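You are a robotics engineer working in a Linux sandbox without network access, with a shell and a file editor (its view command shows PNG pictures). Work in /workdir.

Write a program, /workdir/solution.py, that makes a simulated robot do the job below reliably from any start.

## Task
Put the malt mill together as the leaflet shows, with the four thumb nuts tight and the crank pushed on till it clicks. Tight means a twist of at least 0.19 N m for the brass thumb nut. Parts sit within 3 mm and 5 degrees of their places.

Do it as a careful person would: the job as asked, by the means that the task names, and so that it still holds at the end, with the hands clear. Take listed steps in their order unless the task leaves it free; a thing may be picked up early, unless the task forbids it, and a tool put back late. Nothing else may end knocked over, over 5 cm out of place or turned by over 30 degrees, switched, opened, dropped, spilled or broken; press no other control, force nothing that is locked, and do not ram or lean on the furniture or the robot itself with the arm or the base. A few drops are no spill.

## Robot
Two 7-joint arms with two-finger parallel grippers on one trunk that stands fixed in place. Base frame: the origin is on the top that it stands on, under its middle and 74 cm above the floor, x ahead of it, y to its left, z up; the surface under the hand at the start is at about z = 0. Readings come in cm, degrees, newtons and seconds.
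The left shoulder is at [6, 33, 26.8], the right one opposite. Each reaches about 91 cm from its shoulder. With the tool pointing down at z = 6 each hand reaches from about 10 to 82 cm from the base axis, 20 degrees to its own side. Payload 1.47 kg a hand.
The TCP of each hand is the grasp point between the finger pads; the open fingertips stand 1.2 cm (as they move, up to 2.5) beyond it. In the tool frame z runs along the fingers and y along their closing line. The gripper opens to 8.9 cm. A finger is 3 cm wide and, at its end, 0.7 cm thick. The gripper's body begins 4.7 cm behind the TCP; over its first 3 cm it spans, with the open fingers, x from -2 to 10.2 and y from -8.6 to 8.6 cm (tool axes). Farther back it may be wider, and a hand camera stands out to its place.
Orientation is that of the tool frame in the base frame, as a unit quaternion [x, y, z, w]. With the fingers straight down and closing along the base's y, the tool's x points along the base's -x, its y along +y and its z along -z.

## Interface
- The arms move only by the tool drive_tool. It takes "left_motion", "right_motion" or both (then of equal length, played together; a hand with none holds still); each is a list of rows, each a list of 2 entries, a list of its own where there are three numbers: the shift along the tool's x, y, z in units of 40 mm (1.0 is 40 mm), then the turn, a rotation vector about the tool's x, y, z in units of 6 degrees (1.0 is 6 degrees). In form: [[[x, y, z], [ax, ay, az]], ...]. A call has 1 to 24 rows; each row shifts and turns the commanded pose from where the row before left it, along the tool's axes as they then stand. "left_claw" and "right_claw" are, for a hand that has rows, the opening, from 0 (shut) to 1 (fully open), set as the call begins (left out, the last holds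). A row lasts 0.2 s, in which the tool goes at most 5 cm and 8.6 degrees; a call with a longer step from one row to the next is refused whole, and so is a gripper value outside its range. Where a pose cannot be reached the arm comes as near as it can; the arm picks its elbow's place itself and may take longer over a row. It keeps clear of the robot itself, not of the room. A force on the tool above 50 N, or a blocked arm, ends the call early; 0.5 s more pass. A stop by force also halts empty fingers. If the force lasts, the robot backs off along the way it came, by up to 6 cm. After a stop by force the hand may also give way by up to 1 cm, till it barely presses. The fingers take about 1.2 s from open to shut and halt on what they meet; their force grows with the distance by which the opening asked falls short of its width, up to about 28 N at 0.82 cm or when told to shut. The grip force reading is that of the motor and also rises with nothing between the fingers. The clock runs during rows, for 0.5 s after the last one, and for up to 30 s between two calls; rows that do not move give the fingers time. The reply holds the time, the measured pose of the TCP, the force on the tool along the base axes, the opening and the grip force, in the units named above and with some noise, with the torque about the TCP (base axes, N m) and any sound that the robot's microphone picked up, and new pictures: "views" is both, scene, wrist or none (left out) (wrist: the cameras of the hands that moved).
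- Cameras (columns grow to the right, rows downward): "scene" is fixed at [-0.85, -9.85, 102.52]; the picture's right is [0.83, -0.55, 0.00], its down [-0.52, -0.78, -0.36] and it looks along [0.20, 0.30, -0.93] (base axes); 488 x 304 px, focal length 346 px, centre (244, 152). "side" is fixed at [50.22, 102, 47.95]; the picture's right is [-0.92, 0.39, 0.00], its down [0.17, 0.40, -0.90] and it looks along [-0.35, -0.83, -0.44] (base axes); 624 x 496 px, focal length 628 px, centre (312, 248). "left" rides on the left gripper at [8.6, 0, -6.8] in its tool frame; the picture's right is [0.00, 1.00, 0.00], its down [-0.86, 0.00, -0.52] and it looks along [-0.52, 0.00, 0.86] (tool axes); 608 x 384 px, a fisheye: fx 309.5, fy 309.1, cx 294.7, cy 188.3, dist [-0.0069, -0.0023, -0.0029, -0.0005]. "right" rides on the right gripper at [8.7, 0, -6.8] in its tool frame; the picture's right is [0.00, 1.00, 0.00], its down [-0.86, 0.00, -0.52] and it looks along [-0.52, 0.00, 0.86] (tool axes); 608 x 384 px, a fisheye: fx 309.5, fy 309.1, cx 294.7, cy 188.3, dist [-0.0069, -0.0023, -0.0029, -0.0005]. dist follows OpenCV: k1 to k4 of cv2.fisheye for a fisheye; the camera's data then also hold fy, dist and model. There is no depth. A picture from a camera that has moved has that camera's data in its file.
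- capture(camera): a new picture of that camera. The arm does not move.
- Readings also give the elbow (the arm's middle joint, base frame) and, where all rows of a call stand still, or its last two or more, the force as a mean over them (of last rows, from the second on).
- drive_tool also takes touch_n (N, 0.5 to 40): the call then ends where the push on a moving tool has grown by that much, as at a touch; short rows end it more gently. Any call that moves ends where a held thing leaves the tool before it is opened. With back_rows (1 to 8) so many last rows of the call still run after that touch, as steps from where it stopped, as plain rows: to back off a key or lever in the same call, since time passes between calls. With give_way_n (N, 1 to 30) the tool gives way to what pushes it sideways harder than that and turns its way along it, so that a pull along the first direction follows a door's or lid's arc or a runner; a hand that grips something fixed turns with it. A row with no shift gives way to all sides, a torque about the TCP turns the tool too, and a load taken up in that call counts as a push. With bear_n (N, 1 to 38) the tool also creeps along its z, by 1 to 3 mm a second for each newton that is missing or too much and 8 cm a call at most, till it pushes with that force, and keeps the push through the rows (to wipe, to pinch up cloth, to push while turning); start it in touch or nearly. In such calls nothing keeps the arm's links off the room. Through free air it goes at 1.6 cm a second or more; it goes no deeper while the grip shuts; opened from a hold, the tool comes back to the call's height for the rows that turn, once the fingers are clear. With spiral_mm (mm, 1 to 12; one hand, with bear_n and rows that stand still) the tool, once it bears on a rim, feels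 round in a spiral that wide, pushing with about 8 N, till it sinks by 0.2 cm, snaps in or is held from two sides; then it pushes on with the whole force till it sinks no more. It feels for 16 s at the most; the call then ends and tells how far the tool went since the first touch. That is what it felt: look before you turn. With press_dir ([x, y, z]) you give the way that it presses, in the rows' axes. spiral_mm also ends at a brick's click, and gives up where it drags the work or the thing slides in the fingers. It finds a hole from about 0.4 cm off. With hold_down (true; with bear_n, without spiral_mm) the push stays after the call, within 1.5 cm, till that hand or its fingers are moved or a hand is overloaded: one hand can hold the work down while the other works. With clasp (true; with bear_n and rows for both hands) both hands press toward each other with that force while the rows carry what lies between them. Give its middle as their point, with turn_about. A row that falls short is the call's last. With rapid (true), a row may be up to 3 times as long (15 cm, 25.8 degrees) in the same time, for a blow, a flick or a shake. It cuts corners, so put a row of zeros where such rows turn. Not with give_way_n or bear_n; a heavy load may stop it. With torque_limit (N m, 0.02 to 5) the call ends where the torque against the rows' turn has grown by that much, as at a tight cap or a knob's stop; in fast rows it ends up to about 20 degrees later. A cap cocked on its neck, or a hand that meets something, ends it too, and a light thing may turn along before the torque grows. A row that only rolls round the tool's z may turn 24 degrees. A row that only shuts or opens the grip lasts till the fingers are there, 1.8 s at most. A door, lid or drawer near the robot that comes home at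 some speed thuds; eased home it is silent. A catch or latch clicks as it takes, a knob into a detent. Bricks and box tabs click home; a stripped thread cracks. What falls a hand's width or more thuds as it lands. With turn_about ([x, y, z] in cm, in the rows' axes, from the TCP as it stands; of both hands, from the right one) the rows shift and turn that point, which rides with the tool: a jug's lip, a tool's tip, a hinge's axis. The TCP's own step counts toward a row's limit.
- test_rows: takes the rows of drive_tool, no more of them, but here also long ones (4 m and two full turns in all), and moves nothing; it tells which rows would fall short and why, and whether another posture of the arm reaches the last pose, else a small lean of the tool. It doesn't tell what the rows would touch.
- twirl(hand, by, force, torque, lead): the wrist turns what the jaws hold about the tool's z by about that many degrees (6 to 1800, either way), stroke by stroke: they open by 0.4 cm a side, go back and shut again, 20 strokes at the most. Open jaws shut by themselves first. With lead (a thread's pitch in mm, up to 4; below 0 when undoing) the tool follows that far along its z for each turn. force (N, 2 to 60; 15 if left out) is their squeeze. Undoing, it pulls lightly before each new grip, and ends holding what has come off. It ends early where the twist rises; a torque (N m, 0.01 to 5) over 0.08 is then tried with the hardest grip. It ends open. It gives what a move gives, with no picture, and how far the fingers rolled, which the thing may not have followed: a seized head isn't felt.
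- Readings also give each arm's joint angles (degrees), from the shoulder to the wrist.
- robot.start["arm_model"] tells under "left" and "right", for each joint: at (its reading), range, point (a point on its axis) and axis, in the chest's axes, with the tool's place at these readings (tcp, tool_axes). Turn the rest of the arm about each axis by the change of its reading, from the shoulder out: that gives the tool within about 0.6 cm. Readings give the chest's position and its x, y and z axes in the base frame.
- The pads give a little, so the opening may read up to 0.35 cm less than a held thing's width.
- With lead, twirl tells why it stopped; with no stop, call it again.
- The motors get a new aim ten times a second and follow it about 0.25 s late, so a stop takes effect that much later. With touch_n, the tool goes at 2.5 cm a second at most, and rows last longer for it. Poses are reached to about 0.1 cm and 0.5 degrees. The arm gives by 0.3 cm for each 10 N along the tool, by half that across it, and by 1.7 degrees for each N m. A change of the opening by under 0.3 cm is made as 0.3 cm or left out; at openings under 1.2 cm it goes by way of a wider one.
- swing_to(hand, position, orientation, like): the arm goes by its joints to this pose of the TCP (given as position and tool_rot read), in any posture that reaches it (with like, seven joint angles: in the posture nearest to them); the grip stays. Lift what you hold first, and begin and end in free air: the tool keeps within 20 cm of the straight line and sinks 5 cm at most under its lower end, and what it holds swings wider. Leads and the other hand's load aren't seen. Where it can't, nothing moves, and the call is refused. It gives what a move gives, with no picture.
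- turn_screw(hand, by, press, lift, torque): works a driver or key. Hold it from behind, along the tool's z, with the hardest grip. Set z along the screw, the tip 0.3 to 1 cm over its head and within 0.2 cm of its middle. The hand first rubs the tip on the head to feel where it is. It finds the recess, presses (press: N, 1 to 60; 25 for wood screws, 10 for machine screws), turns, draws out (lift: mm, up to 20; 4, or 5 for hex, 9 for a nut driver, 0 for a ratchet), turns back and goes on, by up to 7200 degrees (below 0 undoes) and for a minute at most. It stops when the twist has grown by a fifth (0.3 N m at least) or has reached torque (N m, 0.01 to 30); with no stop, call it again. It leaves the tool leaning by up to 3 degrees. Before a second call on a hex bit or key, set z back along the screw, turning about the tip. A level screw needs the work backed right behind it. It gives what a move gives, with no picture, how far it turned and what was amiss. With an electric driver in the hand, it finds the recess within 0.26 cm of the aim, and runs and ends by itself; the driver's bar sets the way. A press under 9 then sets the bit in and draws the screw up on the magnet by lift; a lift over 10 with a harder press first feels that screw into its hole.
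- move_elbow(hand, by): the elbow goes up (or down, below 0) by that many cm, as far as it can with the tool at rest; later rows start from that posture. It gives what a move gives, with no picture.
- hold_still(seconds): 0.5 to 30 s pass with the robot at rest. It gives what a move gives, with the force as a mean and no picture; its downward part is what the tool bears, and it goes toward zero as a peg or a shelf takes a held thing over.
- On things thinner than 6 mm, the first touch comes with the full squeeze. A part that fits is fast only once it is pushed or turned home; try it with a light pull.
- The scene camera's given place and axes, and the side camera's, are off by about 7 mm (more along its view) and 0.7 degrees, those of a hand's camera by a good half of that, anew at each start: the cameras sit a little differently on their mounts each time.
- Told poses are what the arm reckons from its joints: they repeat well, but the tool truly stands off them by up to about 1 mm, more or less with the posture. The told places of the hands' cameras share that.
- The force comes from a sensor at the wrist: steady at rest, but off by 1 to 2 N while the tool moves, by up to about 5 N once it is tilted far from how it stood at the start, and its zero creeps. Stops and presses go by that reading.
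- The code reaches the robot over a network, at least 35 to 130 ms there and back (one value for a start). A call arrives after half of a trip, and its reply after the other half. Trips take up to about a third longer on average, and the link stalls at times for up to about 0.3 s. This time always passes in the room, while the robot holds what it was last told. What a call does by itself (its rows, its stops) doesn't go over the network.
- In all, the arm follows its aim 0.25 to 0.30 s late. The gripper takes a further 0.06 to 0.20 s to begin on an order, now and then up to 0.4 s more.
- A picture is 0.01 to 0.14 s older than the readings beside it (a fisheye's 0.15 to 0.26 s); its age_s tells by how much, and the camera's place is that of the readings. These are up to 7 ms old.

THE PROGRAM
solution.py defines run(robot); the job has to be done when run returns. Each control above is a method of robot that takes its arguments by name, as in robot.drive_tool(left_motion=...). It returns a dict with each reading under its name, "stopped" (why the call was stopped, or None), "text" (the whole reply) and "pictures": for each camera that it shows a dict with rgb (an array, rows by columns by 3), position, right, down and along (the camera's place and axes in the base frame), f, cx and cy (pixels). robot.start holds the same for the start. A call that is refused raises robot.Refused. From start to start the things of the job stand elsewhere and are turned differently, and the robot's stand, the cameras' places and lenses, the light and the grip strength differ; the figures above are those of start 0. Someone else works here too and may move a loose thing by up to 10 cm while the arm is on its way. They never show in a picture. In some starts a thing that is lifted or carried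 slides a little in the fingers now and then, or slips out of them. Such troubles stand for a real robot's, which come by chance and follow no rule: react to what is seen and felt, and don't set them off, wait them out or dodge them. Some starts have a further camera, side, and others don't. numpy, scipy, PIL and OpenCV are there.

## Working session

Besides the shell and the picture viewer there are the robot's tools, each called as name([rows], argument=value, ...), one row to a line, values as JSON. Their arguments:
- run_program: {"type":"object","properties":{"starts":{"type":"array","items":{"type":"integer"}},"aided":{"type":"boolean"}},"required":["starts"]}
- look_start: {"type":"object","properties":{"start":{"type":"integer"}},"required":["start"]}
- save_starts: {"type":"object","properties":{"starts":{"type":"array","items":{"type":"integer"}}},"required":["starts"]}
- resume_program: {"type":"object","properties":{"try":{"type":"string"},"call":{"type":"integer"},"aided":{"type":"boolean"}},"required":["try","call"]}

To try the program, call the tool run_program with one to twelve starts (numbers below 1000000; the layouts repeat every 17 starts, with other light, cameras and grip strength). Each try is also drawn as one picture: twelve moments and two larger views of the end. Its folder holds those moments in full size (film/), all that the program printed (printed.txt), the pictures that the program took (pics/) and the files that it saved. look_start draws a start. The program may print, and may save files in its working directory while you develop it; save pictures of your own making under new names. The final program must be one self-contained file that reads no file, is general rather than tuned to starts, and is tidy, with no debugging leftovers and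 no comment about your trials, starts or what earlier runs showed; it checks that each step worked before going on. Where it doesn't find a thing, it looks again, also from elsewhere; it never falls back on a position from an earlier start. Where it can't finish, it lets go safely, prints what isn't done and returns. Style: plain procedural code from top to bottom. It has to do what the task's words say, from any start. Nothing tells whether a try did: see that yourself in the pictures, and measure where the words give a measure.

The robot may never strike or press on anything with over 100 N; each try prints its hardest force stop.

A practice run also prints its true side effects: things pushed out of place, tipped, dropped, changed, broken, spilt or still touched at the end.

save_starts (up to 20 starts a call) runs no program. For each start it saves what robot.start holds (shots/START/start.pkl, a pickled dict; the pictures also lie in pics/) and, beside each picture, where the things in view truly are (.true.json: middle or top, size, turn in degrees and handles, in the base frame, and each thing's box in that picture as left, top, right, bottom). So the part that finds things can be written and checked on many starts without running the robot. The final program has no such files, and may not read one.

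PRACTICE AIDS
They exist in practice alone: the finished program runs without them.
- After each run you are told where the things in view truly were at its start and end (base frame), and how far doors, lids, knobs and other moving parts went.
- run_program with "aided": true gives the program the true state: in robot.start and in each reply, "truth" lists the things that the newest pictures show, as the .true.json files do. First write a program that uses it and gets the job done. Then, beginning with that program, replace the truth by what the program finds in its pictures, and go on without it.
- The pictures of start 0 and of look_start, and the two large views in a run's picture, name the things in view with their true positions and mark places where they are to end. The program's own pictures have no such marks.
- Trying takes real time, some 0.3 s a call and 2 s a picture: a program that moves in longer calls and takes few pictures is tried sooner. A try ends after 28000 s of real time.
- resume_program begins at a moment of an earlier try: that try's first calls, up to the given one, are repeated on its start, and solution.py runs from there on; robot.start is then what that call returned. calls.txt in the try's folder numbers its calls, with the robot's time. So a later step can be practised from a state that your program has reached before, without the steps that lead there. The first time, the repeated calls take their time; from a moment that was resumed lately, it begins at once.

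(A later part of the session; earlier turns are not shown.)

run_program(starts=[251,250,256,257,258,259,260,264])

```text
start 251: the program ran to its end; ended at 1602 s after 621 calls; force stops 0; side effects: none; picture: runs/035_start251/film.png
truly, at the start (base frame, cm): mill frame middle [29.5, 12.9, 7.3], turned -178.0 degrees; bronze bearing block middle [21.5, 30.2, 1.1], turned -66.0 degrees; black bearing bar middle [35.8, 28.9, 1.4], turned -103.0 degrees; bronze bearing block middle [21.5, 40.2, 1.1], turned -105.0 degrees; black bearing bar middle [36.9, 36.6, 1.4], turned -88.0 degrees; long drive roller middle [22.2, -7.0, 2.2], turned 171.0 degrees; short idler roller middle [29.3, -7.0, 2.2], turned 171.0 degrees; grain hopper middle [25.0, 52.3, 5.0], turned -170.0 degrees; brass thumb nut middle [9.6, -0.9, 0.9], turned -168.0 degrees; brass thumb nut middle [5.2, 19.0, 0.9], turned 164.0 degrees; brass thumb nut middle [21.1, 23.7, 0.9], turned 90.0 degrees; brass thumb nut middle [14.5, 15.1, 0.9], turned -63.0 degrees; red handled crank middle [40.4, -9.3, 1.2], turned 17.0 degrees; mill leaflet middle [59.8, 23.2, 13.3], turned -88.0 degrees; roller cradle middle [25.8, -6.4, 1.1], turned -99.0 degrees; red banded airlock middle [42.2, 68.5, 5.5], turned 90.0 degrees
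truly, at the end (base frame, cm): mill frame middle [30.1, 15.0, 7.3], turned -60.0 degrees; bronze bearing block middle [27.1, 20.2, 9.9], turned -60.0 degrees; black bearing bar middle [27.1, 20.2, 12.4], turned -60.0 degrees; bronze bearing block middle [33.2, 9.9, 9.9], turned -60.0 degrees; black bearing bar middle [33.2, 9.9, 12.4], turned -60.0 degrees; long drive roller middle [29.4, 13.2, 11.0], turned 31.0 degrees; short idler roller middle [31.5, 15.9, 11.0], turned -150.0 degrees; grain hopper middle [24.1, 60.0, 4.4], turned -174.0 degrees; brass thumb nut middle [31.2, 22.6, 13.4], turned -165.0 degrees; brass thumb nut middle [37.3, 12.3, 13.4], turned 36.0 degrees; brass thumb nut middle [29.0, 7.4, 13.4], turned 1.0 degrees; brass thumb nut middle [22.9, 17.8, 13.4], turned -81.0 degrees; red handled crank middle [40.4, -9.3, 1.2], turned 17.0 degrees; red bung middle [20.7, 75.5, 1.6], turned 90.0 degrees; yellow bung middle [20.7, 68.5, 1.6], turned 90.0 degrees; blue bung middle [20.7, 82.5, 1.6], turned 90.0 degrees
#174 Mishap: the bar has slipped out of the fingers
#552 Mishap: the hopper has slipped out of the fingers
#560 Mishap: the hopper cannot be taken where it lies
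#566 Mishap: the hopper cannot be taken where it lies
#572 Mishap: the hopper cannot be taken where it lies
#578 Mishap: the hopper cannot be taken where it lies
#584 Mishap: the hopper cannot be taken where it lies
#590 Mishap: the hopper cannot be taken where it lies
#596 Mishap: the hopper cannot be taken where it lies
#602 Mishap: the hopper cannot be taken where it lies
#608 Mishap: the hopper cannot be taken where it lies
#614 Mishap: the hopper cannot be taken where it lies
#620 Mishap: the hopper cannot be taken where it lies
#621 Not done: hopper, crank, crank left hanging down

start 250: the program ran to its end; ended at 1528 s after 534 calls; force stops 0; side effects: none; picture: runs/035_start250/film.png
truly, at the start (base frame, cm): mill frame middle [26.8, 17.9, 7.3], turned 180.0 degrees; bronze bearing block middle [11.7, 17.4, 1.1], turned -17.0 degrees; black bearing bar middle [22.9, 35.0, 1.4], turned 83.0 degrees; bronze bearing block middle [14.6, 49.1, 1.1], turned -4.0 degrees; black bearing bar middle [46.4, 44.5, 1.4], turned 179.0 degrees; long drive roller middle [17.9, -7.2, 2.2], turned 178.0 degrees; short idler roller middle [24.9, -6.3, 2.2], turned 178.0 degrees; grain hopper middle [33.7, 48.9, 5.0], turned 63.0 degrees; brass thumb nut middle [34.1, 32.8, 0.9], turned -119.0 degrees; brass thumb nut middle [7.1, 3.6, 0.9], turned 80.0 degrees; brass thumb nut middle [31.2, -17.0, 0.9], turned 23.0 degrees; brass thumb nut middle [46.9, -3.8, 0.9], turned -16.0 degrees; red handled crank middle [37.1, -1.2, 1.2], turned 29.0 degrees; red banded airlock middle [42.2, 68.5, 5.5], turned 90.0 degrees; white airlock bell middle [34.7, 68.5, 2.1], turned 90.0 degrees; blue banded airlock middle [42.2, 75.5, 5.5], turned 90.0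 degrees
truly, at the end (base frame, cm): mill frame middle [29.1, 15.9, 7.3], turned -59.0 degrees; bronze bearing block middle [26.1, 21.1, 9.9], turned -59.0 degrees; black bearing bar middle [22.9, 35.0, 1.4], turned 83.0 degrees; bronze bearing block middle [4.1, 82.4, 1.1], turned -145.0 degrees; black bearing bar middle [46.4, 44.5, 1.4], turned 179.0 degrees; long drive roller middle [17.9, -7.2, 2.2], turned 178.0 degrees; short idler roller middle [24.9, -6.3, 2.2], turned 178.0 degrees; grain hopper middle [33.7, 48.9, 5.0], turned 63.0 degrees; brass thumb nut middle [34.1, 32.8, 0.9], turned -119.0 degrees; brass thumb nut middle [7.1, 3.6, 0.9], turned 80.0 degrees; brass thumb nut middle [31.2, -17.0, 0.9], turned 23.0 degrees; brass thumb nut middle [46.9, -3.8, 0.9], turned -16.0 degrees; red handled crank middle [37.1, -1.2, 1.2], turned 29.0 degrees; red bung middle [20.7, 75.5, 1.6], turned 90.0 degrees; yellow bung middle [20.7, 68.5, 1.6], turned 90.0 degrees; blue bung middle [20.7, 82.5, 1.6], turned 90.0 degrees
#81 Mishap: the block has slipped out of the fingers
#152 Mishap: the left arm was stopped on its way
#239 Mishap: the block cannot be taken where it lies
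#362 Mishap: no block is in sight
#395 Mishap: the block cannot be taken where it lies
#521 Mishap: no block is in sight
#523 Mishap: no block is in sight
#525 Mishap: no block is in sight
#527 Mishap: no block is in sight
#529 Mishap: no block is in sight
#531 Mishap: no block is in sight
#533 Mishap: no block is in sight
#534 Not done: bearing block, idler roller, drive roller, bearing bar, bar pressed down, bearing bar, bar pressed down, thumb nut, thumb nut, thumb nut, thumb nut, nut tightened, nut tightened, nut tightened, nut tightened, hopper, crank, crank left hanging down

start 256: the program ran to its end; ended at 1135 s after 600 calls; force stops 0; side effects: none; picture: runs/035_start256/film.png
truly, at the start (base frame, cm): mill frame middle [27.8, 21.1, 7.3], turned 3.0 degrees; bronze bearing block middle [9.2, 12.5, 1.1], turned -33.0 degrees; black bearing bar middle [39.3, 8.0, 1.4], turned 87.0 degrees; bronze bearing block middle [42.6, 28.6, 1.1], turned -8.0 degrees; black bearing bar middle [39.7, 39.9, 1.4], turned -66.0 degrees; long drive roller middle [17.9, -5.7, 2.2], turned -167.0 degrees; short idler roller middle [24.4, -2.9, 2.2], turned -167.0 degrees; grain hopper middle [42.4, 52.2, 5.0], turned -1.0 degrees; brass thumb nut middle [43.7, 16.2, 0.9], turned -84.0 degrees; brass thumb nut middle [23.5, 33.8, 0.9], turned 90.0 degrees; brass thumb nut middle [8.1, 24.7, 0.9], turned 27.0 degrees; brass thumb nut middle [30.3, 35.9, 0.9], turned -126.0 degrees; red handled crank middle [36.0, -10.0, 1.2], turned 9.0 degrees; mill leaflet middle [59.0, 20.8, 13.3], turned -89.0 degrees; red banded airlock middle [42.2, 68.5, 5.5], turned 90.0 degrees; white airlock bell middle [34.7, 68.5, 2.1], turned 90.0 degrees
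truly, at the end (base frame, cm): mill frame middle [30.0, 19.0, 7.3], turned -84.0 degrees; bronze bearing block middle [30.7, 13.1, 9.9], turned -84.0 degrees; black bearing bar middle [29.5, 24.9, 12.4], turned 96.0 degrees; bronze bearing block middle [29.5, 25.0, 9.9], turned -84.0 degrees; black bearing bar middle [30.7, 13.1, 12.4], turned -84.0 degrees; long drive roller middle [28.6, 17.8, 11.0], turned -174.0 degrees; short idler roller middle [31.6, 19.2, 11.0], turned 6.0 degrees; grain hopper middle [30.0, 19.0, 17.6], turned 96.0 degrees; brass thumb nut middle [24.6, 24.5, 13.4], turned -164.0 degrees; brass thumb nut middle [25.8, 12.6, 13.4], turned 6.0 degrees; brass thumb nut middle [34.1, 25.5, 13.4], turned 37.0 degrees; brass thumb nut middle [35.4, 13.6, 13.4], turned -175.0 degrees; red handled crank middle [30.0, 5.1, 7.3], turned 6.0 degrees; red bung middle [20.7, 75.5, 1.6], turned 90.0 degrees; yellow bung middle [20.7, 68.5, 1.6], turned 90.0 degrees; blue bung middle [20.7, 82.5, 1.6], turned 90.0 degrees
#600 The mill is put together.

start 257: the program ran to its end; ended at 1194 s after 648 calls; force stops 0; side effects: none; picture: runs/035_start257/film.png
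truly, at the start (base frame, cm): mill frame middle [22.4, 28.0, 7.3], turned -85.0 degrees; bronze bearing block middle [13.6, 40.1, 1.1], turned -88.0 degrees; black bearing bar middle [32.6, 40.0, 1.4], turned -86.0 degrees; bronze bearing block middle [33.6, 46.3, 1.1], turned -93.0 degrees; black bearing bar middle [42.3, 58.3, 1.4], turned 166.0 degrees; long drive roller middle [19.6, -3.7, 2.2], turned -175.0 degrees; short idler roller middle [26.5, -1.9, 2.2], turned -175.0 degrees; grain hopper middle [19.3, 58.0, 5.0], turned -14.0 degrees; brass thumb nut middle [7.6, 23.1, 0.9], turned -161.0 degrees; brass thumb nut middle [29.9, 15.4, 0.9], turned 59.0 degrees; brass thumb nut middle [10.4, 0.6, 0.9], turned -173.0 degrees; brass thumb nut middle [37.0, 26.1, 0.9], turned 178.0 degrees; red handled crank middle [40.1, 6.8, 1.2], turned 20.0 degrees; red banded airlock middle [42.2, 73.5, 5.5], turned 90.0 degrees; mill leaflet middle [58.8, 26.3, 13.3], turned -87.0 degrees; white airlock bell middle [34.7, 73.5, 2.1], turned 90.0 degrees
truly, at the end (base frame, cm): mill frame middle [27.8, 18.8, 7.3], turned -43.0 degrees; bronze bearing block middle [32.2, 14.7, 9.9], turned -43.0 degrees; black bearing bar middle [23.5, 22.9, 12.4], turned -43.0 degrees; bronze bearing block middle [23.5, 22.9, 9.9], turned -43.0 degrees; black bearing bar middle [32.3, 14.7, 12.4], turned 137.0 degrees; long drive roller middle [27.6, 17.0, 11.0], turned -133.0 degrees; short idler roller middle [29.0, 20.0, 11.0], turned -134.0 degrees; grain hopper middle [27.9, 18.7, 17.6], turned -43.0 degrees; brass thumb nut middle [28.9, 11.2, 13.4], turned 154.0 degrees; brass thumb nut middle [20.2, 19.5, 13.4], turned 81.0 degrees; brass thumb nut middle [26.8, 26.4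, 13.4], turned 119.0 degrees; brass thumb nut middle [35.5, 18.2, 13.4], turned 108.0 degrees; red handled crank middle [36.8, 8.1, 7.3], turned -134.0 degrees; yellow bung middle [20.7, 73.5, 1.6], turned 90.0 degrees; blue dust cap middle [28.0, 73.5, 0.6], turned 90.0 degrees; yellow dust cap middle [28.0, 80.5, 0.6], turned 90.0 degrees
#647 The mill is put together.

start 258: the program ran to its end; ended at 1548 s after 815 calls; force stops 0; side effects: none; picture: runs/035_start258/film.png
truly, at the start (base frame, cm): mill frame middle [18.4, 19.1, 7.3], turned 93.0 degrees; bronze bearing block middle [23.7, 40.8, 1.1], turned 50.0 degrees; black bearing bar middle [33.7, 28.6, 1.4], turned -123.0 degrees; bronze bearing block middle [42.6, 32.9, 1.1], turned -177.0 degrees; black bearing bar middle [40.1, 16.1, 1.4], turned -62.0 degrees; long drive roller middle [21.6, -8.0, 2.2], turned -178.0 degrees; short idler roller middle [28.5, -6.6, 2.2], turned -178.0 degrees; grain hopper middle [30.0, 53.9, 5.0], turned -178.0 degrees; brass thumb nut middle [43.5, 22.8, 0.9], turned -11.0 degrees; brass thumb nut middle [37.0, 37.2, 0.9], turned -95.0 degrees; brass thumb nut middle [12.6, 4.6, 0.9], turned 84.0 degrees; brass thumb nut middle [29.4, 7.4, 0.9], turned -82.0 degrees; red handled crank middle [38.9, 1.8, 1.2], turned -2.0 degrees; red banded airlock middle [42.2, 68.5, 5.5], turned 90.0 degrees; white airlock bell middle [34.7, 68.5, 2.1], turned 90.0 degrees; blue banded airlock middle [42.2, 75.5, 5.5], turned 90.0 degrees
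truly, at the end (base frame, cm): mill frame middle [26.8, 16.9, 7.3], turned -43.0 degrees; bronze bearing block middle [31.2, 12.9, 9.9], turned 137.0 degrees; black bearing bar middle [31.3, 12.9, 12.4], turned -43.0 degrees; bronze bearing block middle [22.5, 21.0, 9.9], turned 137.0 degrees; black bearing bar middle [22.4, 21.0, 12.4], turned -43.0 degrees; long drive roller middle [26.6, 15.1, 11.0], turned -133.0 degrees; short idler roller middle [27.9, 18.2, 11.0], turned -132.0 degrees; grain hopper middle [26.8, 17.0, 17.6], turned 137.0 degrees; brass thumb nut middle [34.5, 16.3, 13.4], turned -51.0 degrees; brass thumb nut middle [28.0, 9.3, 13.4], turned -158.0 degrees; brass thumb nut middle [19.2, 17.5, 13.4], turned -16.0 degrees; red handled crank middle [36.0, 6.4, 7.3], turned 49.0 degrees; red bung middle [20.7, 75.5, 1.6], turned 90.0 degrees; yellow bung middle [20.7, 68.5, 1.6], turned 90.0 degrees; blue bung middle [20.7, 82.5, 1.6], turned 90.0 degrees; yellow dust cap middle [28.0, 75.5, 0.6], turned 90.0 degrees
#31 Mishap: the bar is not where it was
#152 Mishap: the idler has slipped out of the fingers
#273 Mishap: the nut has slipped out of the fingers
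#293 Mishap: the right arm was stopped on its way
#358 Mishap: the left arm was stopped on its way
#398 Mishap: the tipped nut has slipped out of the fingers
#420 Mishap: the fingers cannot get round the overturned nut
#815 The mill is put together.

start 259: the program ran to its end; ended at 1365 s after 740 calls; force stops 0; side effects: none; picture: runs/035_start259/film.png
truly, at the start (base frame, cm): mill frame middle [28.5, 20.1, 7.3], turned -93.0 degrees; bronze bearing block middle [6.5, 19.6, 1.1], turned -142.0 degrees; black bearing bar middle [36.9, 36.1, 1.4], turned -46.0 degrees; bronze bearing block middle [20.9, 38.3, 1.1], turned 25.0 degrees; black bearing bar middle [42.5, 10.0, 1.4], turned -31.0 degrees; long drive roller middle [18.2, -10.6, 2.2], turned -170.0 degrees; short idler roller middle [24.9, -8.2, 2.2], turned -170.0 degrees; grain hopper middle [34.3, 55.3, 5.0], turned 155.0 degrees; brass thumb nut middle [15.0, 25.2, 0.9], turned 175.0 degrees; brass thumb nut middle [44.2, 26.5, 0.9], turned -106.0 degrees; brass thumb nut middle [51.8, -3.8, 0.9], turned 4.0 degrees; brass thumb nut middle [12.6, 5.1, 0.9], turned -86.0 degrees; red handled crank middle [35.3, -9.3, 1.2], turned -2.0 degrees; red banded airlock middle [42.2, 68.5, 5.5], turned 90.0 degrees; white airlock bell middle [34.7, 68.5, 2.1], turned 90.0 degrees; blue banded airlock middle [42.2, 75.5, 5.5], turned 90.0 degrees
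truly, at the end (base frame, cm): mill frame middle [29.0, 15.1, 7.3], turned -60.0 degrees; bronze bearing block middle [32.1, 10.0, 9.9], turned 120.0 degrees; black bearing bar middle [26.1, 20.3, 12.4], turned -59.0 degrees; bronze bearing block middle [26.0, 20.4, 9.9], turned -59.0 degrees; black bearing bar middle [32.1, 10.0, 12.4], turned -60.0 degrees; long drive roller middle [28.3, 13.5, 11.0], turned -150.0 degrees; short idler roller middle [30.4, 16.0, 11.0], turned -150.0 degrees; grain hopper middle [29.0, 15.1, 17.6], turned 120.0 degrees; brass thumb nut middle [30.1, 22.7, 13.4], turned 117.0 degrees; brass thumb nut middle [36.2, 12.3, 13.4], turned -130.0 degrees; brass thumb nut middle [27.9, 7.5, 13.4], turned -54.0 degrees; brass thumb nut middle [21.8, 17.9, 13.4], turned -82.0 degrees; red handled crank middle [34.7, 2.4, 7.3], turned 40.0 degrees; blue bung middle [20.7, 82.5, 1.6], turned 90.0 degrees; yellow dust cap middle [28.0, 75.5, 0.6], turned 90.0 degrees; blue dust cap middle [28.0, 68.5, 0.6], turned 90.0 degrees
#59 Mishap: the block is not where it was
#740 The mill is put together.

start 260: the program ran to its end; ended at 1525 s after 816 calls; force stops 0; side effects: none; picture: runs/035_start260/film.png
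truly, at the start (base frame, cm): mill frame middle [25.5, 13.3, 7.3], turned -174.0 degrees; bronze bearing block middle [29.3, 29.8, 1.1], turned -5.0 degrees; black bearing bar middle [42.1, 17.8, 1.4], turned -171.0 degrees; bronze bearing block middle [33.5, 39.9, 1.1], turned -89.0 degrees; black bearing bar middle [41.8, 51.5, 1.4], turned -1.0 degrees; long drive roller middle [21.0, -9.4, 2.2], turned -167.0 degrees; short idler roller middle [27.6, -6.7, 2.2], turned -167.0 degrees; grain hopper middle [29.0, 54.1, 5.0], turned -118.0 degrees; brass thumb nut middle [20.3, 35.4, 0.9], turned -107.0 degrees; brass thumb nut middle [12.3, 19.7, 0.9], turned -63.0 degrees; brass thumb nut middle [40.7, 6.7, 0.9], turned 167.0 degrees; brass thumb nut middle [7.7, -0.3, 0.9], turned -142.0 degrees; red handled crank middle [40.0, -3.0, 1.2], turned 4.0 degrees; mill leaflet middle [56.5, 15.9, 13.3], turned -90.0 degrees; red banded airlock middle [42.2, 68.5, 5.5], turned 90.0 degrees; roller cradle middle [24.1, -7.5, 1.1], turned -77.0 degrees
truly, at the end (base frame, cm): mill frame middle [28.1, 16.2, 7.3], turned -60.0 degrees; bronze bearing block middle [25.0, 21.4, 9.9], turned 121.0 degrees; black bearing bar middle [25.0, 21.3, 12.4], turned 121.0 degrees; bronze bearing block middle [31.2, 11.0, 9.9], turned -60.0 degrees; black bearing bar middle [31.1, 11.1, 12.4], turned -60.0 degrees; long drive roller middle [27.3, 14.5, 11.0], turned -149.0 degrees; short idler roller middle [29.4, 17.1, 11.0], turned -149.0 degrees; grain hopper middle [28.0, 16.2, 17.6], turned 121.0 degrees; brass thumb nut middle [35.2, 13.4, 13.4], turned 89.0 degrees; brass thumb nut middle [20.9, 18.9, 13.4], turned -156.0 degrees; brass thumb nut middle [27.0, 8.6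, 13.4], turned -137.0 degrees; red handled crank middle [33.9, 3.6, 7.3], turned 31.0 degrees; yellow bung middle [20.7, 68.5, 1.6], turned 90.0 degrees; yellow dust cap middle [28.0, 75.5, 0.6], turned 90.0 degrees; blue dust cap middle [28.0, 68.5, 0.6], turned 90.0 degrees; white airlock bell middle [34.7, 75.5, 2.1], turned 90.0 degrees
#102 Mishap: the left arm was stopped on its way
#309 Mishap: the left arm was stopped on its way
#376 Mishap: the left arm was stopped on its way
#398 Mishap: the tipped nut is not between the fingers
#815 The mill is put together.

start 264: the program ran to its end; ended at 1076 s after 570 calls; force stops 0; side effects: none; picture: runs/035_start264/film.png
truly, at the start (base frame, cm): mill frame middle [30.4, 18.0, 7.3], turned -96.0 degrees; bronze bearing block middle [11.9, 12.1, 1.1], turned -58.0 degrees; black bearing bar middle [36.8, 35.3, 1.4], turned -67.0 degrees; bronze bearing block middle [21.7, 36.5, 1.1], turned -87.0 degrees; black bearing bar middle [37.2, 47.6, 1.4], turned 178.0 degrees; long drive roller middle [21.4, -10.8, 2.2], turned 179.0 degrees; short idler roller middle [28.4, -9.8, 2.2], turned 179.0 degrees; grain hopper middle [22.2, 51.3, 5.0], turned 17.0 degrees; brass thumb nut middle [13.1, -16.0, 0.9], turned -108.0 degrees; brass thumb nut middle [36.4, -1.5, 0.9], turned -164.0 degrees; brass thumb nut middle [36.3, -14.4, 0.9], turned -81.0 degrees; brass thumb nut middle [43.6, 13.2, 0.9], turned -78.0 degrees; red handled crank middle [48.1, -8.8, 1.2], turned -13.0 degrees; roller cradle middle [24.8, -9.7, 1.1], turned -91.0 degrees; mill leaflet middle [58.8, 23.8, 13.3], turned -88.0 degrees
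truly, at the end (base frame, cm): mill frame middle [29.1, 15.1, 7.3], turned -60.0 degrees; bronze bearing block middle [26.1, 20.3, 9.9], turned -60.0 degrees; black bearing bar middle [26.1, 20.3, 12.4], turned -60.0 degrees; bronze bearing block middle [32.1, 9.9, 9.9], turned -61.0 degrees; black bearing bar middle [32.1, 9.8, 12.4], turned -60.0 degrees; long drive roller middle [28.3, 13.4, 11.0], turned -150.0 degrees; short idler roller middle [30.5, 15.9, 11.0], turned -150.0 degrees; grain hopper middle [29.0, 15.1, 17.6], turned -60.0 degrees; brass thumb nut middle [30.3, 22.7, 13.4], turned -79.0 degrees; brass thumb nut middle [36.2, 12.2, 13.4], turned 174.0 degrees; brass thumb nut middle [21.9, 17.9, 13.4], turned -44.0 degrees; brass thumb nut middle [27.9, 7.5, 13.4], turned -125.0 degrees; red handled crank middle [34.6, 2.3, 7.3], turned -150.0 degrees; red bung middle [20.7, 70.5, 1.6], turned 90.0 degrees; blue bung middle [20.7, 77.5, 1.6], turned 90.0 degrees; yellow bung middle [20.7, 63.5, 1.6], turned 90.0 degrees
#570 The mill is put together.
```

```bash
cd /workdir; cat dev/tr.sh; sed -n 60,175p runs/035_start250/trace.txt | cut -c1-190
```

```text
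#!/bin/bash
# tr.sh run from to [grep -v pattern]
awk -v a=$2 -v b=$3 '$1>=a && $1<=b' /workdir/runs/$1/trace.txt | sed 's/stopped in row \([0-9]*\) (\([a-z]*\) hand): the force on the tool changed by as much as was asked.*F /touch r\1 F /; s/  */ /g' | grep -v "${4:-xxxx}" | cut -c1-210
 140   281   match relocate block on end 0.93 218 [16.08 54.47  6.21] 2.1
 140   281   plan plan_turning block on end [16.08 54.47] ('left', 33, 'pitch 45', array([ 35.5, -23.5])) 0.2s
 144   286   match take block on end 0.80 129 [16.05 54.48  6.01] 1.2
 147   290   match take block on end 0.69 80 [16.06 54.49  6.08] 1.5
 149   293   took block on end left 1.60 27.90
 152   300   STOP stopped (left hand): the held thing left the tool; the commanded pose is now the measured one F [0.6, -1.0, 1.6] T [0.09, 0.04, 0.01]
 152   300   text: heard: thud
 152   300 PRINT Mishap: the left arm was stopped on its way
 155   305   identify 1 block on end 0.43 [ 6.39 75.78  6.18] 38 3.7s
 157   311   identify 1 overturned block 0.30 [23.74 71.23  4.02] 87 4.3s
 159   319   identify 1 block on its side 0.84 [30.87 61.82  0.85] -0 3.8s
 163   328   identify 2 overturned block 0.40 [41.38 71.84  2.38] 94 14.5s
 165   345   identify 1 overturned block 0.58 [34.68 62.68  2.17] -0 7.3s
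 169   357   identify 2 overturned block 0.46 [40.07 72.61  3.58] 91 14.2s
 171   377   identify 1 block on end 0.47 [ 7.1  39.62  8.1 ] -53 1.7s
 171   377   path left 0.80 1 0.0s
 174   386   identify 1 overturned block 0.24 [ 7.88 38.78  3.59] -13 1.7s
 176   392   identify 1 overturned block 0.63 [25.84 24.11  4.38] -150 1.8s
 180   407   identify 2 block on end 0.19 [23.   18.96  8.18] -51 5.7s
 182   418   identify 1 block on its side 0.61 [47.15 70.43  4.16] 90 4.9s
 186   431   identify 2 block on its side 0.44 [49.21 63.81  1.47] -180 6.0s
 188   440   identify 1 overturned block 0.68 [49.26 36.82  3.88] -87 2.9s
 193   454   identify 2 block on end 0.26 [49.81 43.55  8.01] -96 4.6s
 193   454   path left 0.80 1 0.0s
 197   468   identify 1 block on its side 0.31 [ 8.67 25.9   1.95] -15 1.7s
 197   468   path left 0.80 1 0.0s
 202   481   identify 1 block 0.30 [34.19 21.62  2.16] -150 2.7s
 204   492   identify 1 block on its side 0.64 [36.21 19.65  3.35] 121 3.0s
 208   501   identify 2 overturned block 0.45 [36.88 17.76  3.93] 120 5.1s
 208   501   path left 0.80 1 0.0s
 210   511   path right 1.80 2 0.1s
 213   517   identify 1 block 0.54 [22.21 14.58  1.95] 31 3.1s
 213   517   path right 0.80 1 0.0s
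 213   517   path right 1.80 2 0.1s
 220   538   identify 2 block on its side 0.41 [23.7  13.84  2.88] 121 6.0s
 220   538   path left 0.80 1 0.0s
 225   556   identify 1 overturned block 0.62 [20.53 -5.34  4.03] -92 4.7s
 225   556   path left 0.80 1 0.0s
 231   576   identify 2 block on end 0.28 [ 18.43 -10.72   6.86] 4 5.3s
 231   576   path right 0.80 1 0.0s
 235   589   identify 1 block on its side 0.61 [34.82  9.02  2.93] 31 4.1s
 239   599   identify 2 overturned block 0.59 [34.56  9.18  3.69] -149 6.0s
 239   599   plan plan_turning overturned block [34.56  9.18] None 0.0s
 239   599 PRINT Mishap: the block cannot be taken where it lies
 239   599   path left 0.80 1 0.0s
 244   617   identify 1 block on its side 0.79 [33.09 11.    3.29] -149 4.5s
 248   628   identify 2 overturned block 0.40 [34.68  9.25  3.76] -150 6.6s
 248   628   path left 0.80 1 0.0s
 253   646   identify 1 block on its side 0.79 [33.38 11.09  2.91] -149 4.6s
 257   658   identify 2 block on its side 0.44 [37.43 17.43  2.59] 122 6.0s
 259   668   identify 1 overturned block 0.60 [34.35  9.5   5.44] -150 3.5s
 265   681   identify 2 overturned block 0.44 [27.66 -5.69  4.61] -97 6.3s
 265   681   path left 0.80 2 0.0s
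 271   699   identify 1 block on end 0.66 [26.96 11.09  7.87] -60 3.5s
 275   715   identify 2 block 0.37 [23.42 10.11  2.58] 31 7.2s
 277   727   identify 1 overturned block 0.11 [22.92 21.93  4.21] -150 3.2s
 277   727   path left 0.80 1 0.0s
 281   740   identify 1 block on end 0.43 [29.91 21.73  7.85] -61 3.9s
 281   740   path left 0.80 1 0.0s
 285   752   identify 1 block on end 0.31 [45.88 -6.46  7.81] 90 2.7s
 285   752   path right 0.80 1 0.0s
 289   764   identify 1 block on end 0.52 [19.5  -9.74  7.45] -2 2.8s
 295   778   identify 2 block on its side 0.34 [21.58 -4.99  2.86] 88 5.0s
 298   790   identify 1 overturned block 0.39 [21.39 13.81  3.91] 118 3.0s
 298   790   path right 0.80 1 0.0s
 302   803   identify 1 overturned block 0.63 [21.8  14.66  4.24] 120 1.8s
 306   815   identify 2 block on its side 0.40 [23.65 13.85  2.93] 120 6.0s
 308   825   identify 1 overturned block 0.50 [30.25  7.2   4.8 ] 30 2.8s
 312   833   identify 2 block 0.43 [34.03  9.3   1.55] 121 5.9s
 314   843   identify 1 overturned block 0.67 [49.2  36.82  3.86] -87 3.8s
 319   859   identify 2 overturned block 0.36 [49.76 36.67  3.5 ] -87 5.9s
 321   871   identify 1 overturned block 0.69 [25.83 24.13  4.56] -149 2.4s
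 325   882   identify 2 block on end 0.25 [23.42 18.51  8.14] -57 6.1s
 325   882   path left 0.80 1 0.0s
 328   896   identify 1 block on end 0.42 [ 34.09 -19.27   6.71] 109 2.2s
 330   901   identify 1 overturned block 0.52 [20.56 -5.93  4.22] 88 2.7s
 336   913   identify 2 block on its side 0.33 [21.51 -5.87  3.38] 88 5.5s
 336   913   path right 0.80 1 0.0s
 339   924   identify 1 block on end 0.22 [18.14 26.22  6.89] -6 0.9s
 343   932   identify 1 block on end 0.25 [ 25.61 -20.31   6.71] 71 2.0s
 346   940   identify 1 block on its side 0.62 [48.64 37.46  2.87] -88 5.7s
 350   956   identify 2 overturned block 0.42 [49.52 36.18  3.34] 92 7.5s
 352   966   identify 1 block on its side 0.60 [34.81 61.91  0.76] -0 9.3s
 356   981   identify 2 overturned block 0.51 [39.9  72.55  3.74] 90 14.7s
 358  1001   identify 1 block on its side 0.59 [24.09 61.77  0.8 ] 0 4.4s
 362  1012   identify 2 block on its side 0.37 [41.09 61.69  0.34] -2 4.5s
 362  1012 PRINT Mishap: no block is in sight
 362  1012   path left 0.80 1 0.0s
 366  1024   identify 1 block on its side 0.79 [31.7  10.24  3.19] -150 3.9s
 366  1024   path left 0.80 1 0.0s
 371  1038   path left 0.80 1 0.0s
 376  1050   identify 2 overturned block 0.41 [33.58  8.61  3.82] -150 5.5s
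 376  1050   path left 0.80 1 0.0s
 381  1066   identify 1 overturned block 0.74 [32.88  9.33  5.73] -149 4.0s
 386  1078   identify 2 overturned block 0.43 [34.31  9.09  3.82] 31 6.1s
 389  1089   identify 1 overturned block 0.59 [34.4   9.38  5.45] -150 3.4s
 395  1101   identify 2 overturned block 0.57 [34.16  9.34  3.66] -150 6.0s
 395  1101   plan plan_turning overturned block [34.16  9.34] None 0.0s
 395  1101 PRINT Mishap: the block cannot be taken where it lies
 395  1101   path left 0.80 2 0.0s
 401  1118   identify 1 overturned block 0.80 [33.66  9.81  4.49] -149 3.8s
 405  1129   identify 2 block on end 0.36 [34.58 21.82  8.26] -131 6.0s
 405  1129   path left 0.80 1 0.0s
 410  1146   identify 1 overturned block 0.80 [33.86  9.88  4.79] -149 4.1s
 414  1157   identify 2 block on end 0.42 [34.49 21.97  7.94] -131 5.9s
 416  1168   identify 1 overturned block 0.61 [34.34  9.56  5.18] 30 3.8s
 420  1178   identify 2 overturned block 0.53 [33.66  8.67  3.92] -150 5.6s
 420  1178   path left 0.80 1 0.0s
 425  1194   identify 1 block on end 0.64 [25.81 16.08  7.98] -149 3.7s
 429  1206   identify 2 block on end 0.25 [24.41 16.81  8.06] 81 6.7s
 431  1217   identify 1 overturned block 0.11 [22.92 22.02  4.1 ] -151 2.8s
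 431  1217   path left 0.80 1 0.0s
 435  1230   identify 1 overturned block 0.44 [34.01 21.69  4.23] 120 3.7s
 435  1230   path left 0.80 1 0.0s
 439  1243   identify 1 block 0.46 [27.24 -6.38  1.87] 178 2.6s
 443  1253   identify 2 overturned block 0.45 [20.83 -6.79  4.72] -92 4.8s
```

View /workdir/runs/035_start250/film.png

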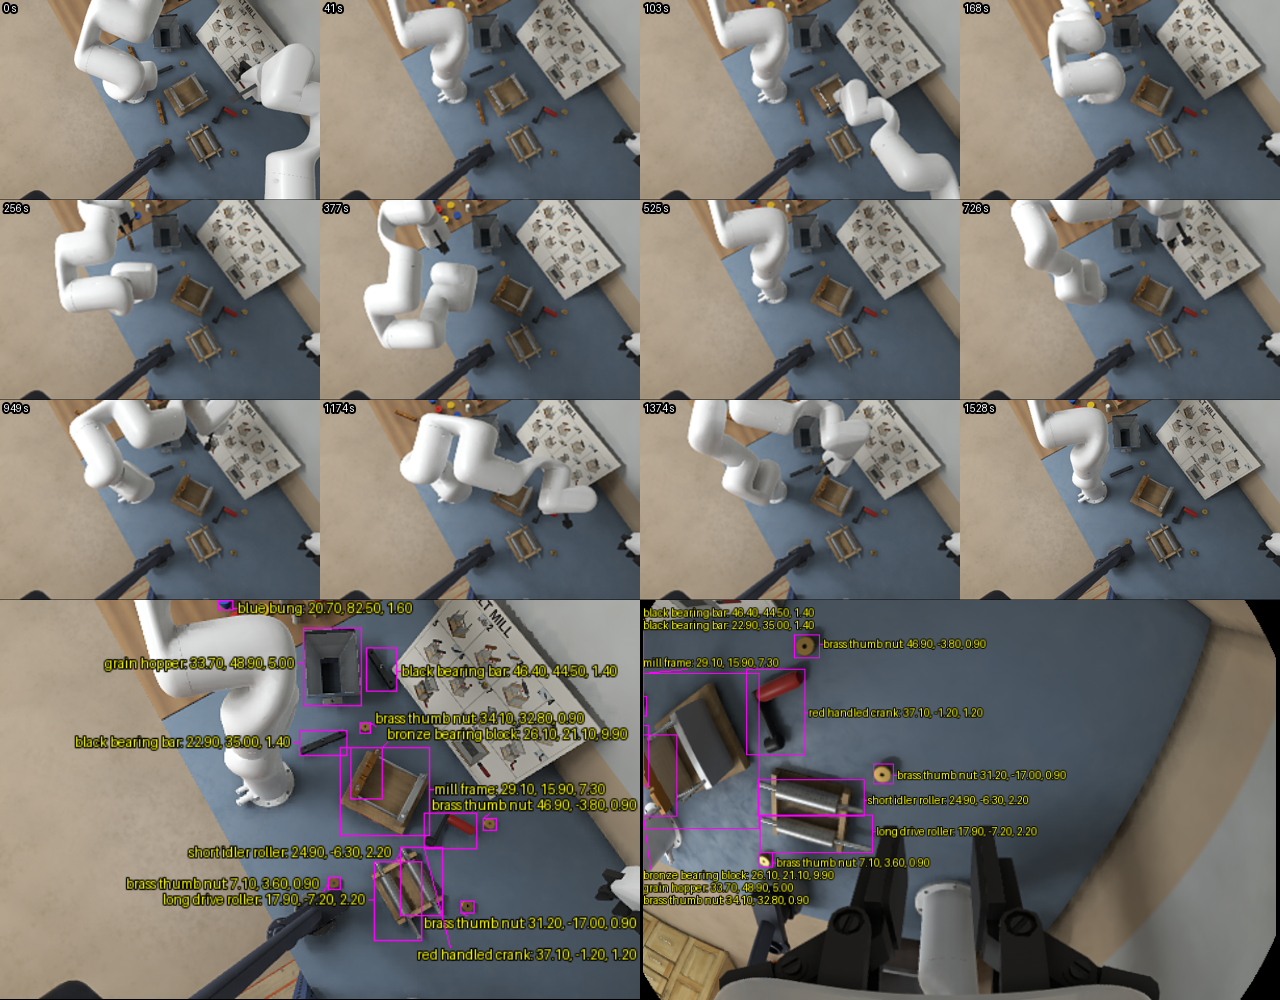

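```bash
cd /workdir && sed -n 20,66p runs/035_start250/trace.txt | cut -c1-190; sed -n 146,156p runs/035_start250/calls.txt | cut -c1-400
```

```text
  27    84   match take frame 0.79 399 [26.84 18.01  0.13] 179.5
  30    87   match take frame 0.75 376 [26.84 18.    0.12] 179.6
  32    90   took frame right 1.60 28.10
  49   112   match relocate frame 0.82 398 [29.03 15.96  0.09] -59.2
  49   112 STEP mount_part block
  49   112   plan plan_from block [11.67 17.4 ] ('right', 18, 'pitch 0', array([26. , 21.1])) 0.6s
  49   112   plan plan_from block [14.61 49.17] ('left', 32, 'pitch 30', array([26. , 21.1])) 0.4s
  50   121   path right 1.80 3 0.1s
  54   127   match take block 0.83 227 [11.6  17.32  0.06] -17.5
  57   131   match take block 0.84 224 [11.6  17.32  0.08] -17.5
  59   134   took block right 1.60 27.60
  63   138   search block 0.78 [-0.05  0.05 -0.03 -0.13 -0.35  0.03]
  63   138   match sight_frame frame 0.83 318 [29.03 15.93  0.03] -59.1
  65   141   search block 0.75 [-0.05  0.05 -0.03 -0.26 -0.35 -0.02]
  65   141   match sight_frame frame 0.82 314 [29.03 15.94  0.04] -59.2
  67   147   STOP stopped in row 18 (right hand): the force on the tool changed by as much as was asked; the commanded pose now  F [-0.5, 0.5, -1.8] T [-0.07, 0.0, -0.04]
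  67   147   inserted [ 0.02 -0.01  0.04  0.36  0.24  0.08] F [-0.68 -0.17 -1.8 ] T [-0.07, 0.0, -0.04]
  70   150   match mount_part block 0.79 219 off [-5.96  0.01  8.77 -0.15  0.36 -0.01]
  70   150 STEP mount_part block
  70   150   plan plan_from block [14.61 49.17] ('left', 26, 'pitch 15', array([32.1, 10.8])) 0.3s
  70   150   path right 0.80 1 0.0s
  75   160   match take block 0.89 240 [14.57 49.13  0.1 ] 175.4
  78   163   match take block 0.84 235 [14.59 49.13  0.12] 175.4
  80   166   took block left 1.60 28.00
  81   168   STOP stopped in row 4 (left hand): the held thing left the tool; the commanded pose is now the measured one F [-0.4, -0.1, 0.0] T [0.0, -0.06, 0.01]
  81   168 PRINT Mishap: the block has slipped out of the fingers
  87   176   identify 1 block on its side 0.88 [13.62 50.55  0.82] -85 6.7s
  91   189   identify 2 block on its side 0.79 [13.61 50.63  1.01] -85 6.8s
  91   189   plan plan_turning block on its side [13.61 50.63] ('left', 25, 'pitch 15', array([16. , 54.5])) 0.2s
  94   202   match take block on its side 0.92 202 [13.54 50.6   0.94] -85.1
  97   206   match take block on its side 0.80 203 [13.54 50.62  0.95] -85.4
  99   209   took block on its side left 2.20 27.70
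 111   231   identify 1 block on end 0.94 [16.87 52.24  6.22] 97 6.8s
 115   244   identify 2 block on end 0.83 [16.33 54.54  6.32] -88 8.5s
 115   244   plan plan_turning block on end [16.33 54.54] None 0.1s
 115   244   plan plan_turning block on end [16.  54.5] ('left', 33, 'pitch 45', array([ 35.5, -23.5])) 0.2s
 115   244   plan plan_relocation block on end [16.33 54.54] ('left', 13, 'pitch 15', array([16. , 54.5])) 0.4s
 118   258   match take block on end 0.91 218 [16.32 54.33  6.18] -87.4
 121   261   match take block on end 0.90 216 [16.3  54.37  6.25] -86.7
 123   264   took block on end left 1.60 27.80
 140   281   match relocate block on end 0.93 218 [16.08 54.47  6.21] 2.1
 140   281   plan plan_turning block on end [16.08 54.47] ('left', 33, 'pitch 45', array([ 35.5, -23.5])) 0.2s
 144   286   match take block on end 0.80 129 [16.05 54.48  6.01] 1.2
 147   290   match take block on end 0.69 80 [16.06 54.49  6.08] 1.5
 149   293   took block on end left 1.60 27.90
 152   300   STOP stopped (left hand): the held thing left the tool; the commanded pose is now the measured one F [0.6, -1.0, 1.6] T [0.09, 0.04, 0.01]
 152   300   text: heard: thud
146 289.1 s drive_tool
147 289.9 s drive_tool
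148 291.8 s drive_tool
149 293.2 s drive_tool
150 294.6 s drive_tool
151 297.9 s swing_to
152 300.1 s swing_to
153 300.9 s drive_tool
154 303.9 s swing_to
155 304.7 s drive_tool
156 310.2 s swing_to
```

```bash
cd /workdir && dev/tr.sh 035_start251 540 580; sed -n 546,556p runs/035_start251/calls.txt | cut -c1-300
```

```text
 542 1043 twisted 0.37
 543 1044 STEP mount_part hopper
 543 1044 plan plan_from hopper [25.11 52.32] ('left', 6, 'pitch 0', array([30.1, 15. ])) 0.1s
 546 1050 match take hopper 0.62 579 [25.09 52.29 0.12] 9.6
 549 1053 match take hopper 0.73 557 [24.98 52.28 0.2 ] 9.6
 551 1057 took hopper left 0.29 25.60
 552 1059 STOP stopped in row 4 (left hand): the held thing left the tool; the commanded pose is now the measured one F [0.2, 0.3, 0.5] T [-0.04, 0.04, -0.01]
 552 1059 PRINT Mishap: the hopper has slipped out of the fingers
 556 1063 search hopper 0.35 [ 5.82 35.71 0.75]
 556 1063 search hopper 0.29 [ 3.89 39.32 0.27]
 556 1063 search hopper on its side 0.70 [24.57 55.43 2.64]
 556 1063 search hopper on its side 0.20 [22.86 61.85 4.38]
 556 1063 search hopper on end 0.59 [38.49 50.78 9.28]
 556 1063 search hopper on end 0.29 [31.38 55.61 7.95]
 556 1063 search overturned hopper 0.34 [23.82 59.09 7.75]
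 556 1063 search overturned hopper 0.20 [43.95 55.55 10.53]
 556 1063 identify 1 hopper on its side 0.70 [24.57 55.44 2.63] 96 11.0s
 560 1080 search hopper 0.26 [23.62 64.69 -0.12]
 560 1080 search hopper 0.36 [24.67 64.28 -1.4 ]
 560 1080 search hopper 0.16 [23.37 60.14 1.03]
 560 1080 search hopper 0.21 [22.95 58.24 1.12]
 560 1080 search hopper on its side 0.69 [24.4 55.46 2.63]
 560 1080 search hopper on its side 0.66 [24.48 55.52 2.62]
 560 1080 search hopper on its side 0.23 [21.89 58.05 4.07]
 560 1080 search hopper on its side 0.52 [24.36 55.65 2.84]
 560 1080 search hopper on end 0.33 [28.19 69.84 8.79]
 560 1080 search hopper on end 0.25 [28.81 68.36 9.54]
 560 1080 search hopper on end 0.18 [37.12 39.27 8.01]
 560 1080 search hopper on end 0.00 [39.21 39.4 9.56]
 560 1080 search overturned hopper 0.32 [25.02 59.48 11.88]
 560 1080 search overturned hopper 0.34 [23.73 58.38 11.62]
 560 1080 search overturned hopper 0.19 [25.01 61.01 10.78]
 560 1080 search overturned hopper 0.24 [26.36 62.59 10.66]
 560 1080 identify 2 hopper on its side 0.66 [24.52 55.48 2.49] 96 30.0s
 560 1080 plan plan_turning hopper on its side [24.52 55.48] None 0.0s
 560 1080 PRINT Mishap: the hopper cannot be taken where it lies
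 562 1114 search hopper 0.36 [ 5.6 35.78 0.98]
 562 1114 search hopper 0.24 [27.7 64.36 -0.45]
 562 1114 search hopper on its side 0.76 [24.61 55.41 2.6 ]
 562 1114 search hopper on its side 0.36 [39.42 62.64 2.81]
 562 1114 search hopper on end 0.25 [29.49 64.76 7.87]
 562 1114 search hopper on end 0.16 [29.2 58.01 6.34]
 562 1114 search overturned hopper 0.39 [25.71 61.51 10.4 ]
 562 1114 search overturned hopper 0.22 [44.56 52.3 11.27]
 562 1114 identify 1 hopper on its side 0.76 [24.62 55.42 2.58] 96 11.6s
 566 1131 search hopper 0.23 [24.34 61.8 0.25]
 566 1131 search hopper 0.26 [24.51 58.96 -1.59]
 566 1131 search hopper 0.15 [23.08 60.65 0.77]
 566 1131 search hopper 0.21 [23.6 58.32 1.49]
 566 1131 search hopper on its side 0.67 [24.34 55.47 2.66]
 566 1131 search hopper on its side 0.65 [24.46 55.52 2.6 ]
 566 1131 search hopper on its side 0.20 [21.44 57.73 4.19]
 566 1131 search hopper on its side 0.24 [20.69 60.91 4.09]
 566 1131 search hopper on end 0.33 [28.64 69.68 5.28]
 566 1131 search hopper on end 0.29 [26.4 71.53 4.66]
 566 1131 search hopper on end 0.19 [36.9 39.19 7.65]
 566 1131 search hopper on end 0.00 [38.25 37.58 8.48]
 566 1131 search overturned hopper 0.29 [23.14 59.32 11.7 ]
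 566 1131 search overturned hopper 0.35 [23.62 57.73 8.74]
 566 1131 search overturned hopper 0.21 [26.07 61.28 11.58]
 566 1131 search overturned hopper 0.23 [28.46 62.93 10.4 ]
 566 1131 identify 2 hopper on its side 0.65 [24.47 55.49 2.51] 96 26.9s
 566 1131 plan plan_turning hopper on its side [24.47 55.49] None 0.0s
 566 1131 PRINT Mishap: the hopper cannot be taken where it lies
 568 1162 search hopper 0.37 [ 5.73 35.74 1. ]
 568 1162 search hopper 0.32 [28.24 65.54 0.59]
 568 1162 search hopper on its side 0.77 [24.56 55.45 2.65]
 568 1162 search hopper on its side 0.34 [39.21 63.28 3.11]
 568 1162 search hopper on end 0.22 [31.63 65.21 7.99]
 568 1162 search hopper on end 0.68 [42.65 50.83 7.63]
 568 1162 search overturned hopper 0.40 [25.6 61.55 10.35]
 568 1162 search overturned hopper 0.32 [43.34 59.54 9.67]
 568 1162 identify 1 hopper on its side 0.77 [24.56 55.45 2.63] 96 11.8s
 572 1180 search hopper 0.25 [25.28 64.43 -0.48]
 572 1180 search hopper 0.31 [24.91 66.51 -0.67]
 572 1180 search hopper 0.15 [23.13 60.4 0.92]
 572 1180 search hopper 0.21 [22.64 58.48 0.63]
 572 1180 search hopper on its side 0.66 [24.38 55.47 2.65]
 572 1180 search hopper on its side 0.66 [24.45 55.53 2.65]
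 572 1180 search hopper on its side 0.17 [20.82 59.73 3.24]
 572 1180 search hopper on its side 0.26 [22.1 60.01 4.13]
 572 1180 search hopper on end 0.34 [28.55 69.72 6.7 ]
 572 1180 search hopper on end 0.26 [30.54 67.44 7.11]
 572 1180 search hopper on end 0.14 [36.22 40.66 8.05]
 572 1180 search hopper on end 0.00 [37.71 38.6 8.63]
 572 1180 search overturned hopper 0.31 [23.14 59.31 11.66]
 572 1180 search overturned hopper 0.32 [23.56 59.6 12.5 ]
 572 1180 search overturned hopper 0.36 [24.39 59.82 8.29]
 572 1180 search overturned hopper 0.42 [23.21 59.6 6.53]
 572 1180 identify 2 hopper on its side 0.64 [24.51 55.49 2.49] 96 28.0s
 572 1180 plan plan_turning hopper on its side [24.51 55.49] None 0.0s
 572 1180 PRINT Mishap: the hopper cannot be taken where it lies
 574 1212 search hopper 0.35 [ 5.83 35.85 1.07]
 574 1212 search hopper 0.18 [29.96 61.71 0.85]
 574 1212 search hopper on its side 0.75 [24.57 55.48 2.62]
 574 1212 search hopper on its side 0.30 [41.66 61.18 3.12]
 574 1212 search hopper on end 0.36 [26.61 64.49 8.48]
 574 1212 search hopper on end 0.13 [28.22 58.55 6.75]
 574 1212 search overturned hopper 0.41 [24.34 61.49 10.33]
 574 1212 search overturned hopper 0.33 [46.39 58.69 11.13]
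 574 1212 identify 1 hopper on its side 0.75 [24.57 55.49 2.61] 96 12.0s
 578 1230 search hopper 0.21 [24.14 61.96 0.41]
 578 1230 search hopper 0.22 [22.92 63.08 -2.04]
 578 1230 search hopper 0.16 [23.19 60.23 0.91]
 578 1230 search hopper 0.20 [22.49 58.62 1.42]
 578 1230 search hopper on its side 0.68 [24.37 55.43 2.68]
 578 1230 search hopper on its side 0.65 [24.44 55.52 2.62]
 578 1230 search hopper on its side 0.25 [20.78 61.46 1.56]
 578 1230 search hopper on its side 0.27 [20.93 60.94 1.1 ]
 578 1230 search hopper on end 0.33 [30.53 69.85 5.9 ]
 578 1230 search hopper on end 0.22 [31.65 68.24 6.67]
 578 1230 search hopper on end 0.13 [37.6 39.59 7.55]
 578 1230 search hopper on end 0.00 [38.86 38.29 7.95]
 578 1230 search overturned hopper 0.31 [23.15 59.28 11.63]
 578 1230 search overturned hopper 0.32 [23.49 59.59 12.43]
 578 1230 search overturned hopper 0.19 [27.39 64.59 12.2 ]
 578 1230 search overturned hopper 0.23 [25.61 65.36 12.12]
 578 1230 identify 2 hopper on its side 0.65 [24.5 55.46 2.49] 96 28.5s
 578 1230 plan plan_turning hopper on its side [24.5 55.46] None 0.0s
 578 1230 PRINT Mishap: the hopper cannot be taken where it lies
 580 1262 search hopper 0.37 [ 5.42 35.98 1.05]
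 580 1262 search hopper 0.27 [27.86 66.67 0.62]
 580 1262 search hopper on its side 0.74 [24.6 55.47 2.65]
 580 1262 search hopper on its side 0.14 [43.93 60.87 4.25]
 580 1262 search hopper on end 0.54 [25.13 65.23 7.12]
 580 1262 search hopper on end 0.20 [33.52 64.06 9.55]
 580 1262 search overturned hopper 0.39 [25.67 61.59 10.35]
 580 1262 search overturned hopper 0.34 [44.71 59.21 9.43]
 580 1262 identify 1 hopper on its side 0.74 [24.61 55.48 2.63] 96 12.3s
546 1049.5 s drive_tool
547 1049.7 s test_rows
548 1052.3 s drive_tool
549 1053.2 s drive_tool
550 1055.9 s drive_tool
551 1057.3 s drive_tool
552 1058.8 s drive_tool
553 1059.7 s drive_tool
554 1061.0 s drive_tool
555 1062.5 s swing_to
556 1063.4 s drive_tool
```

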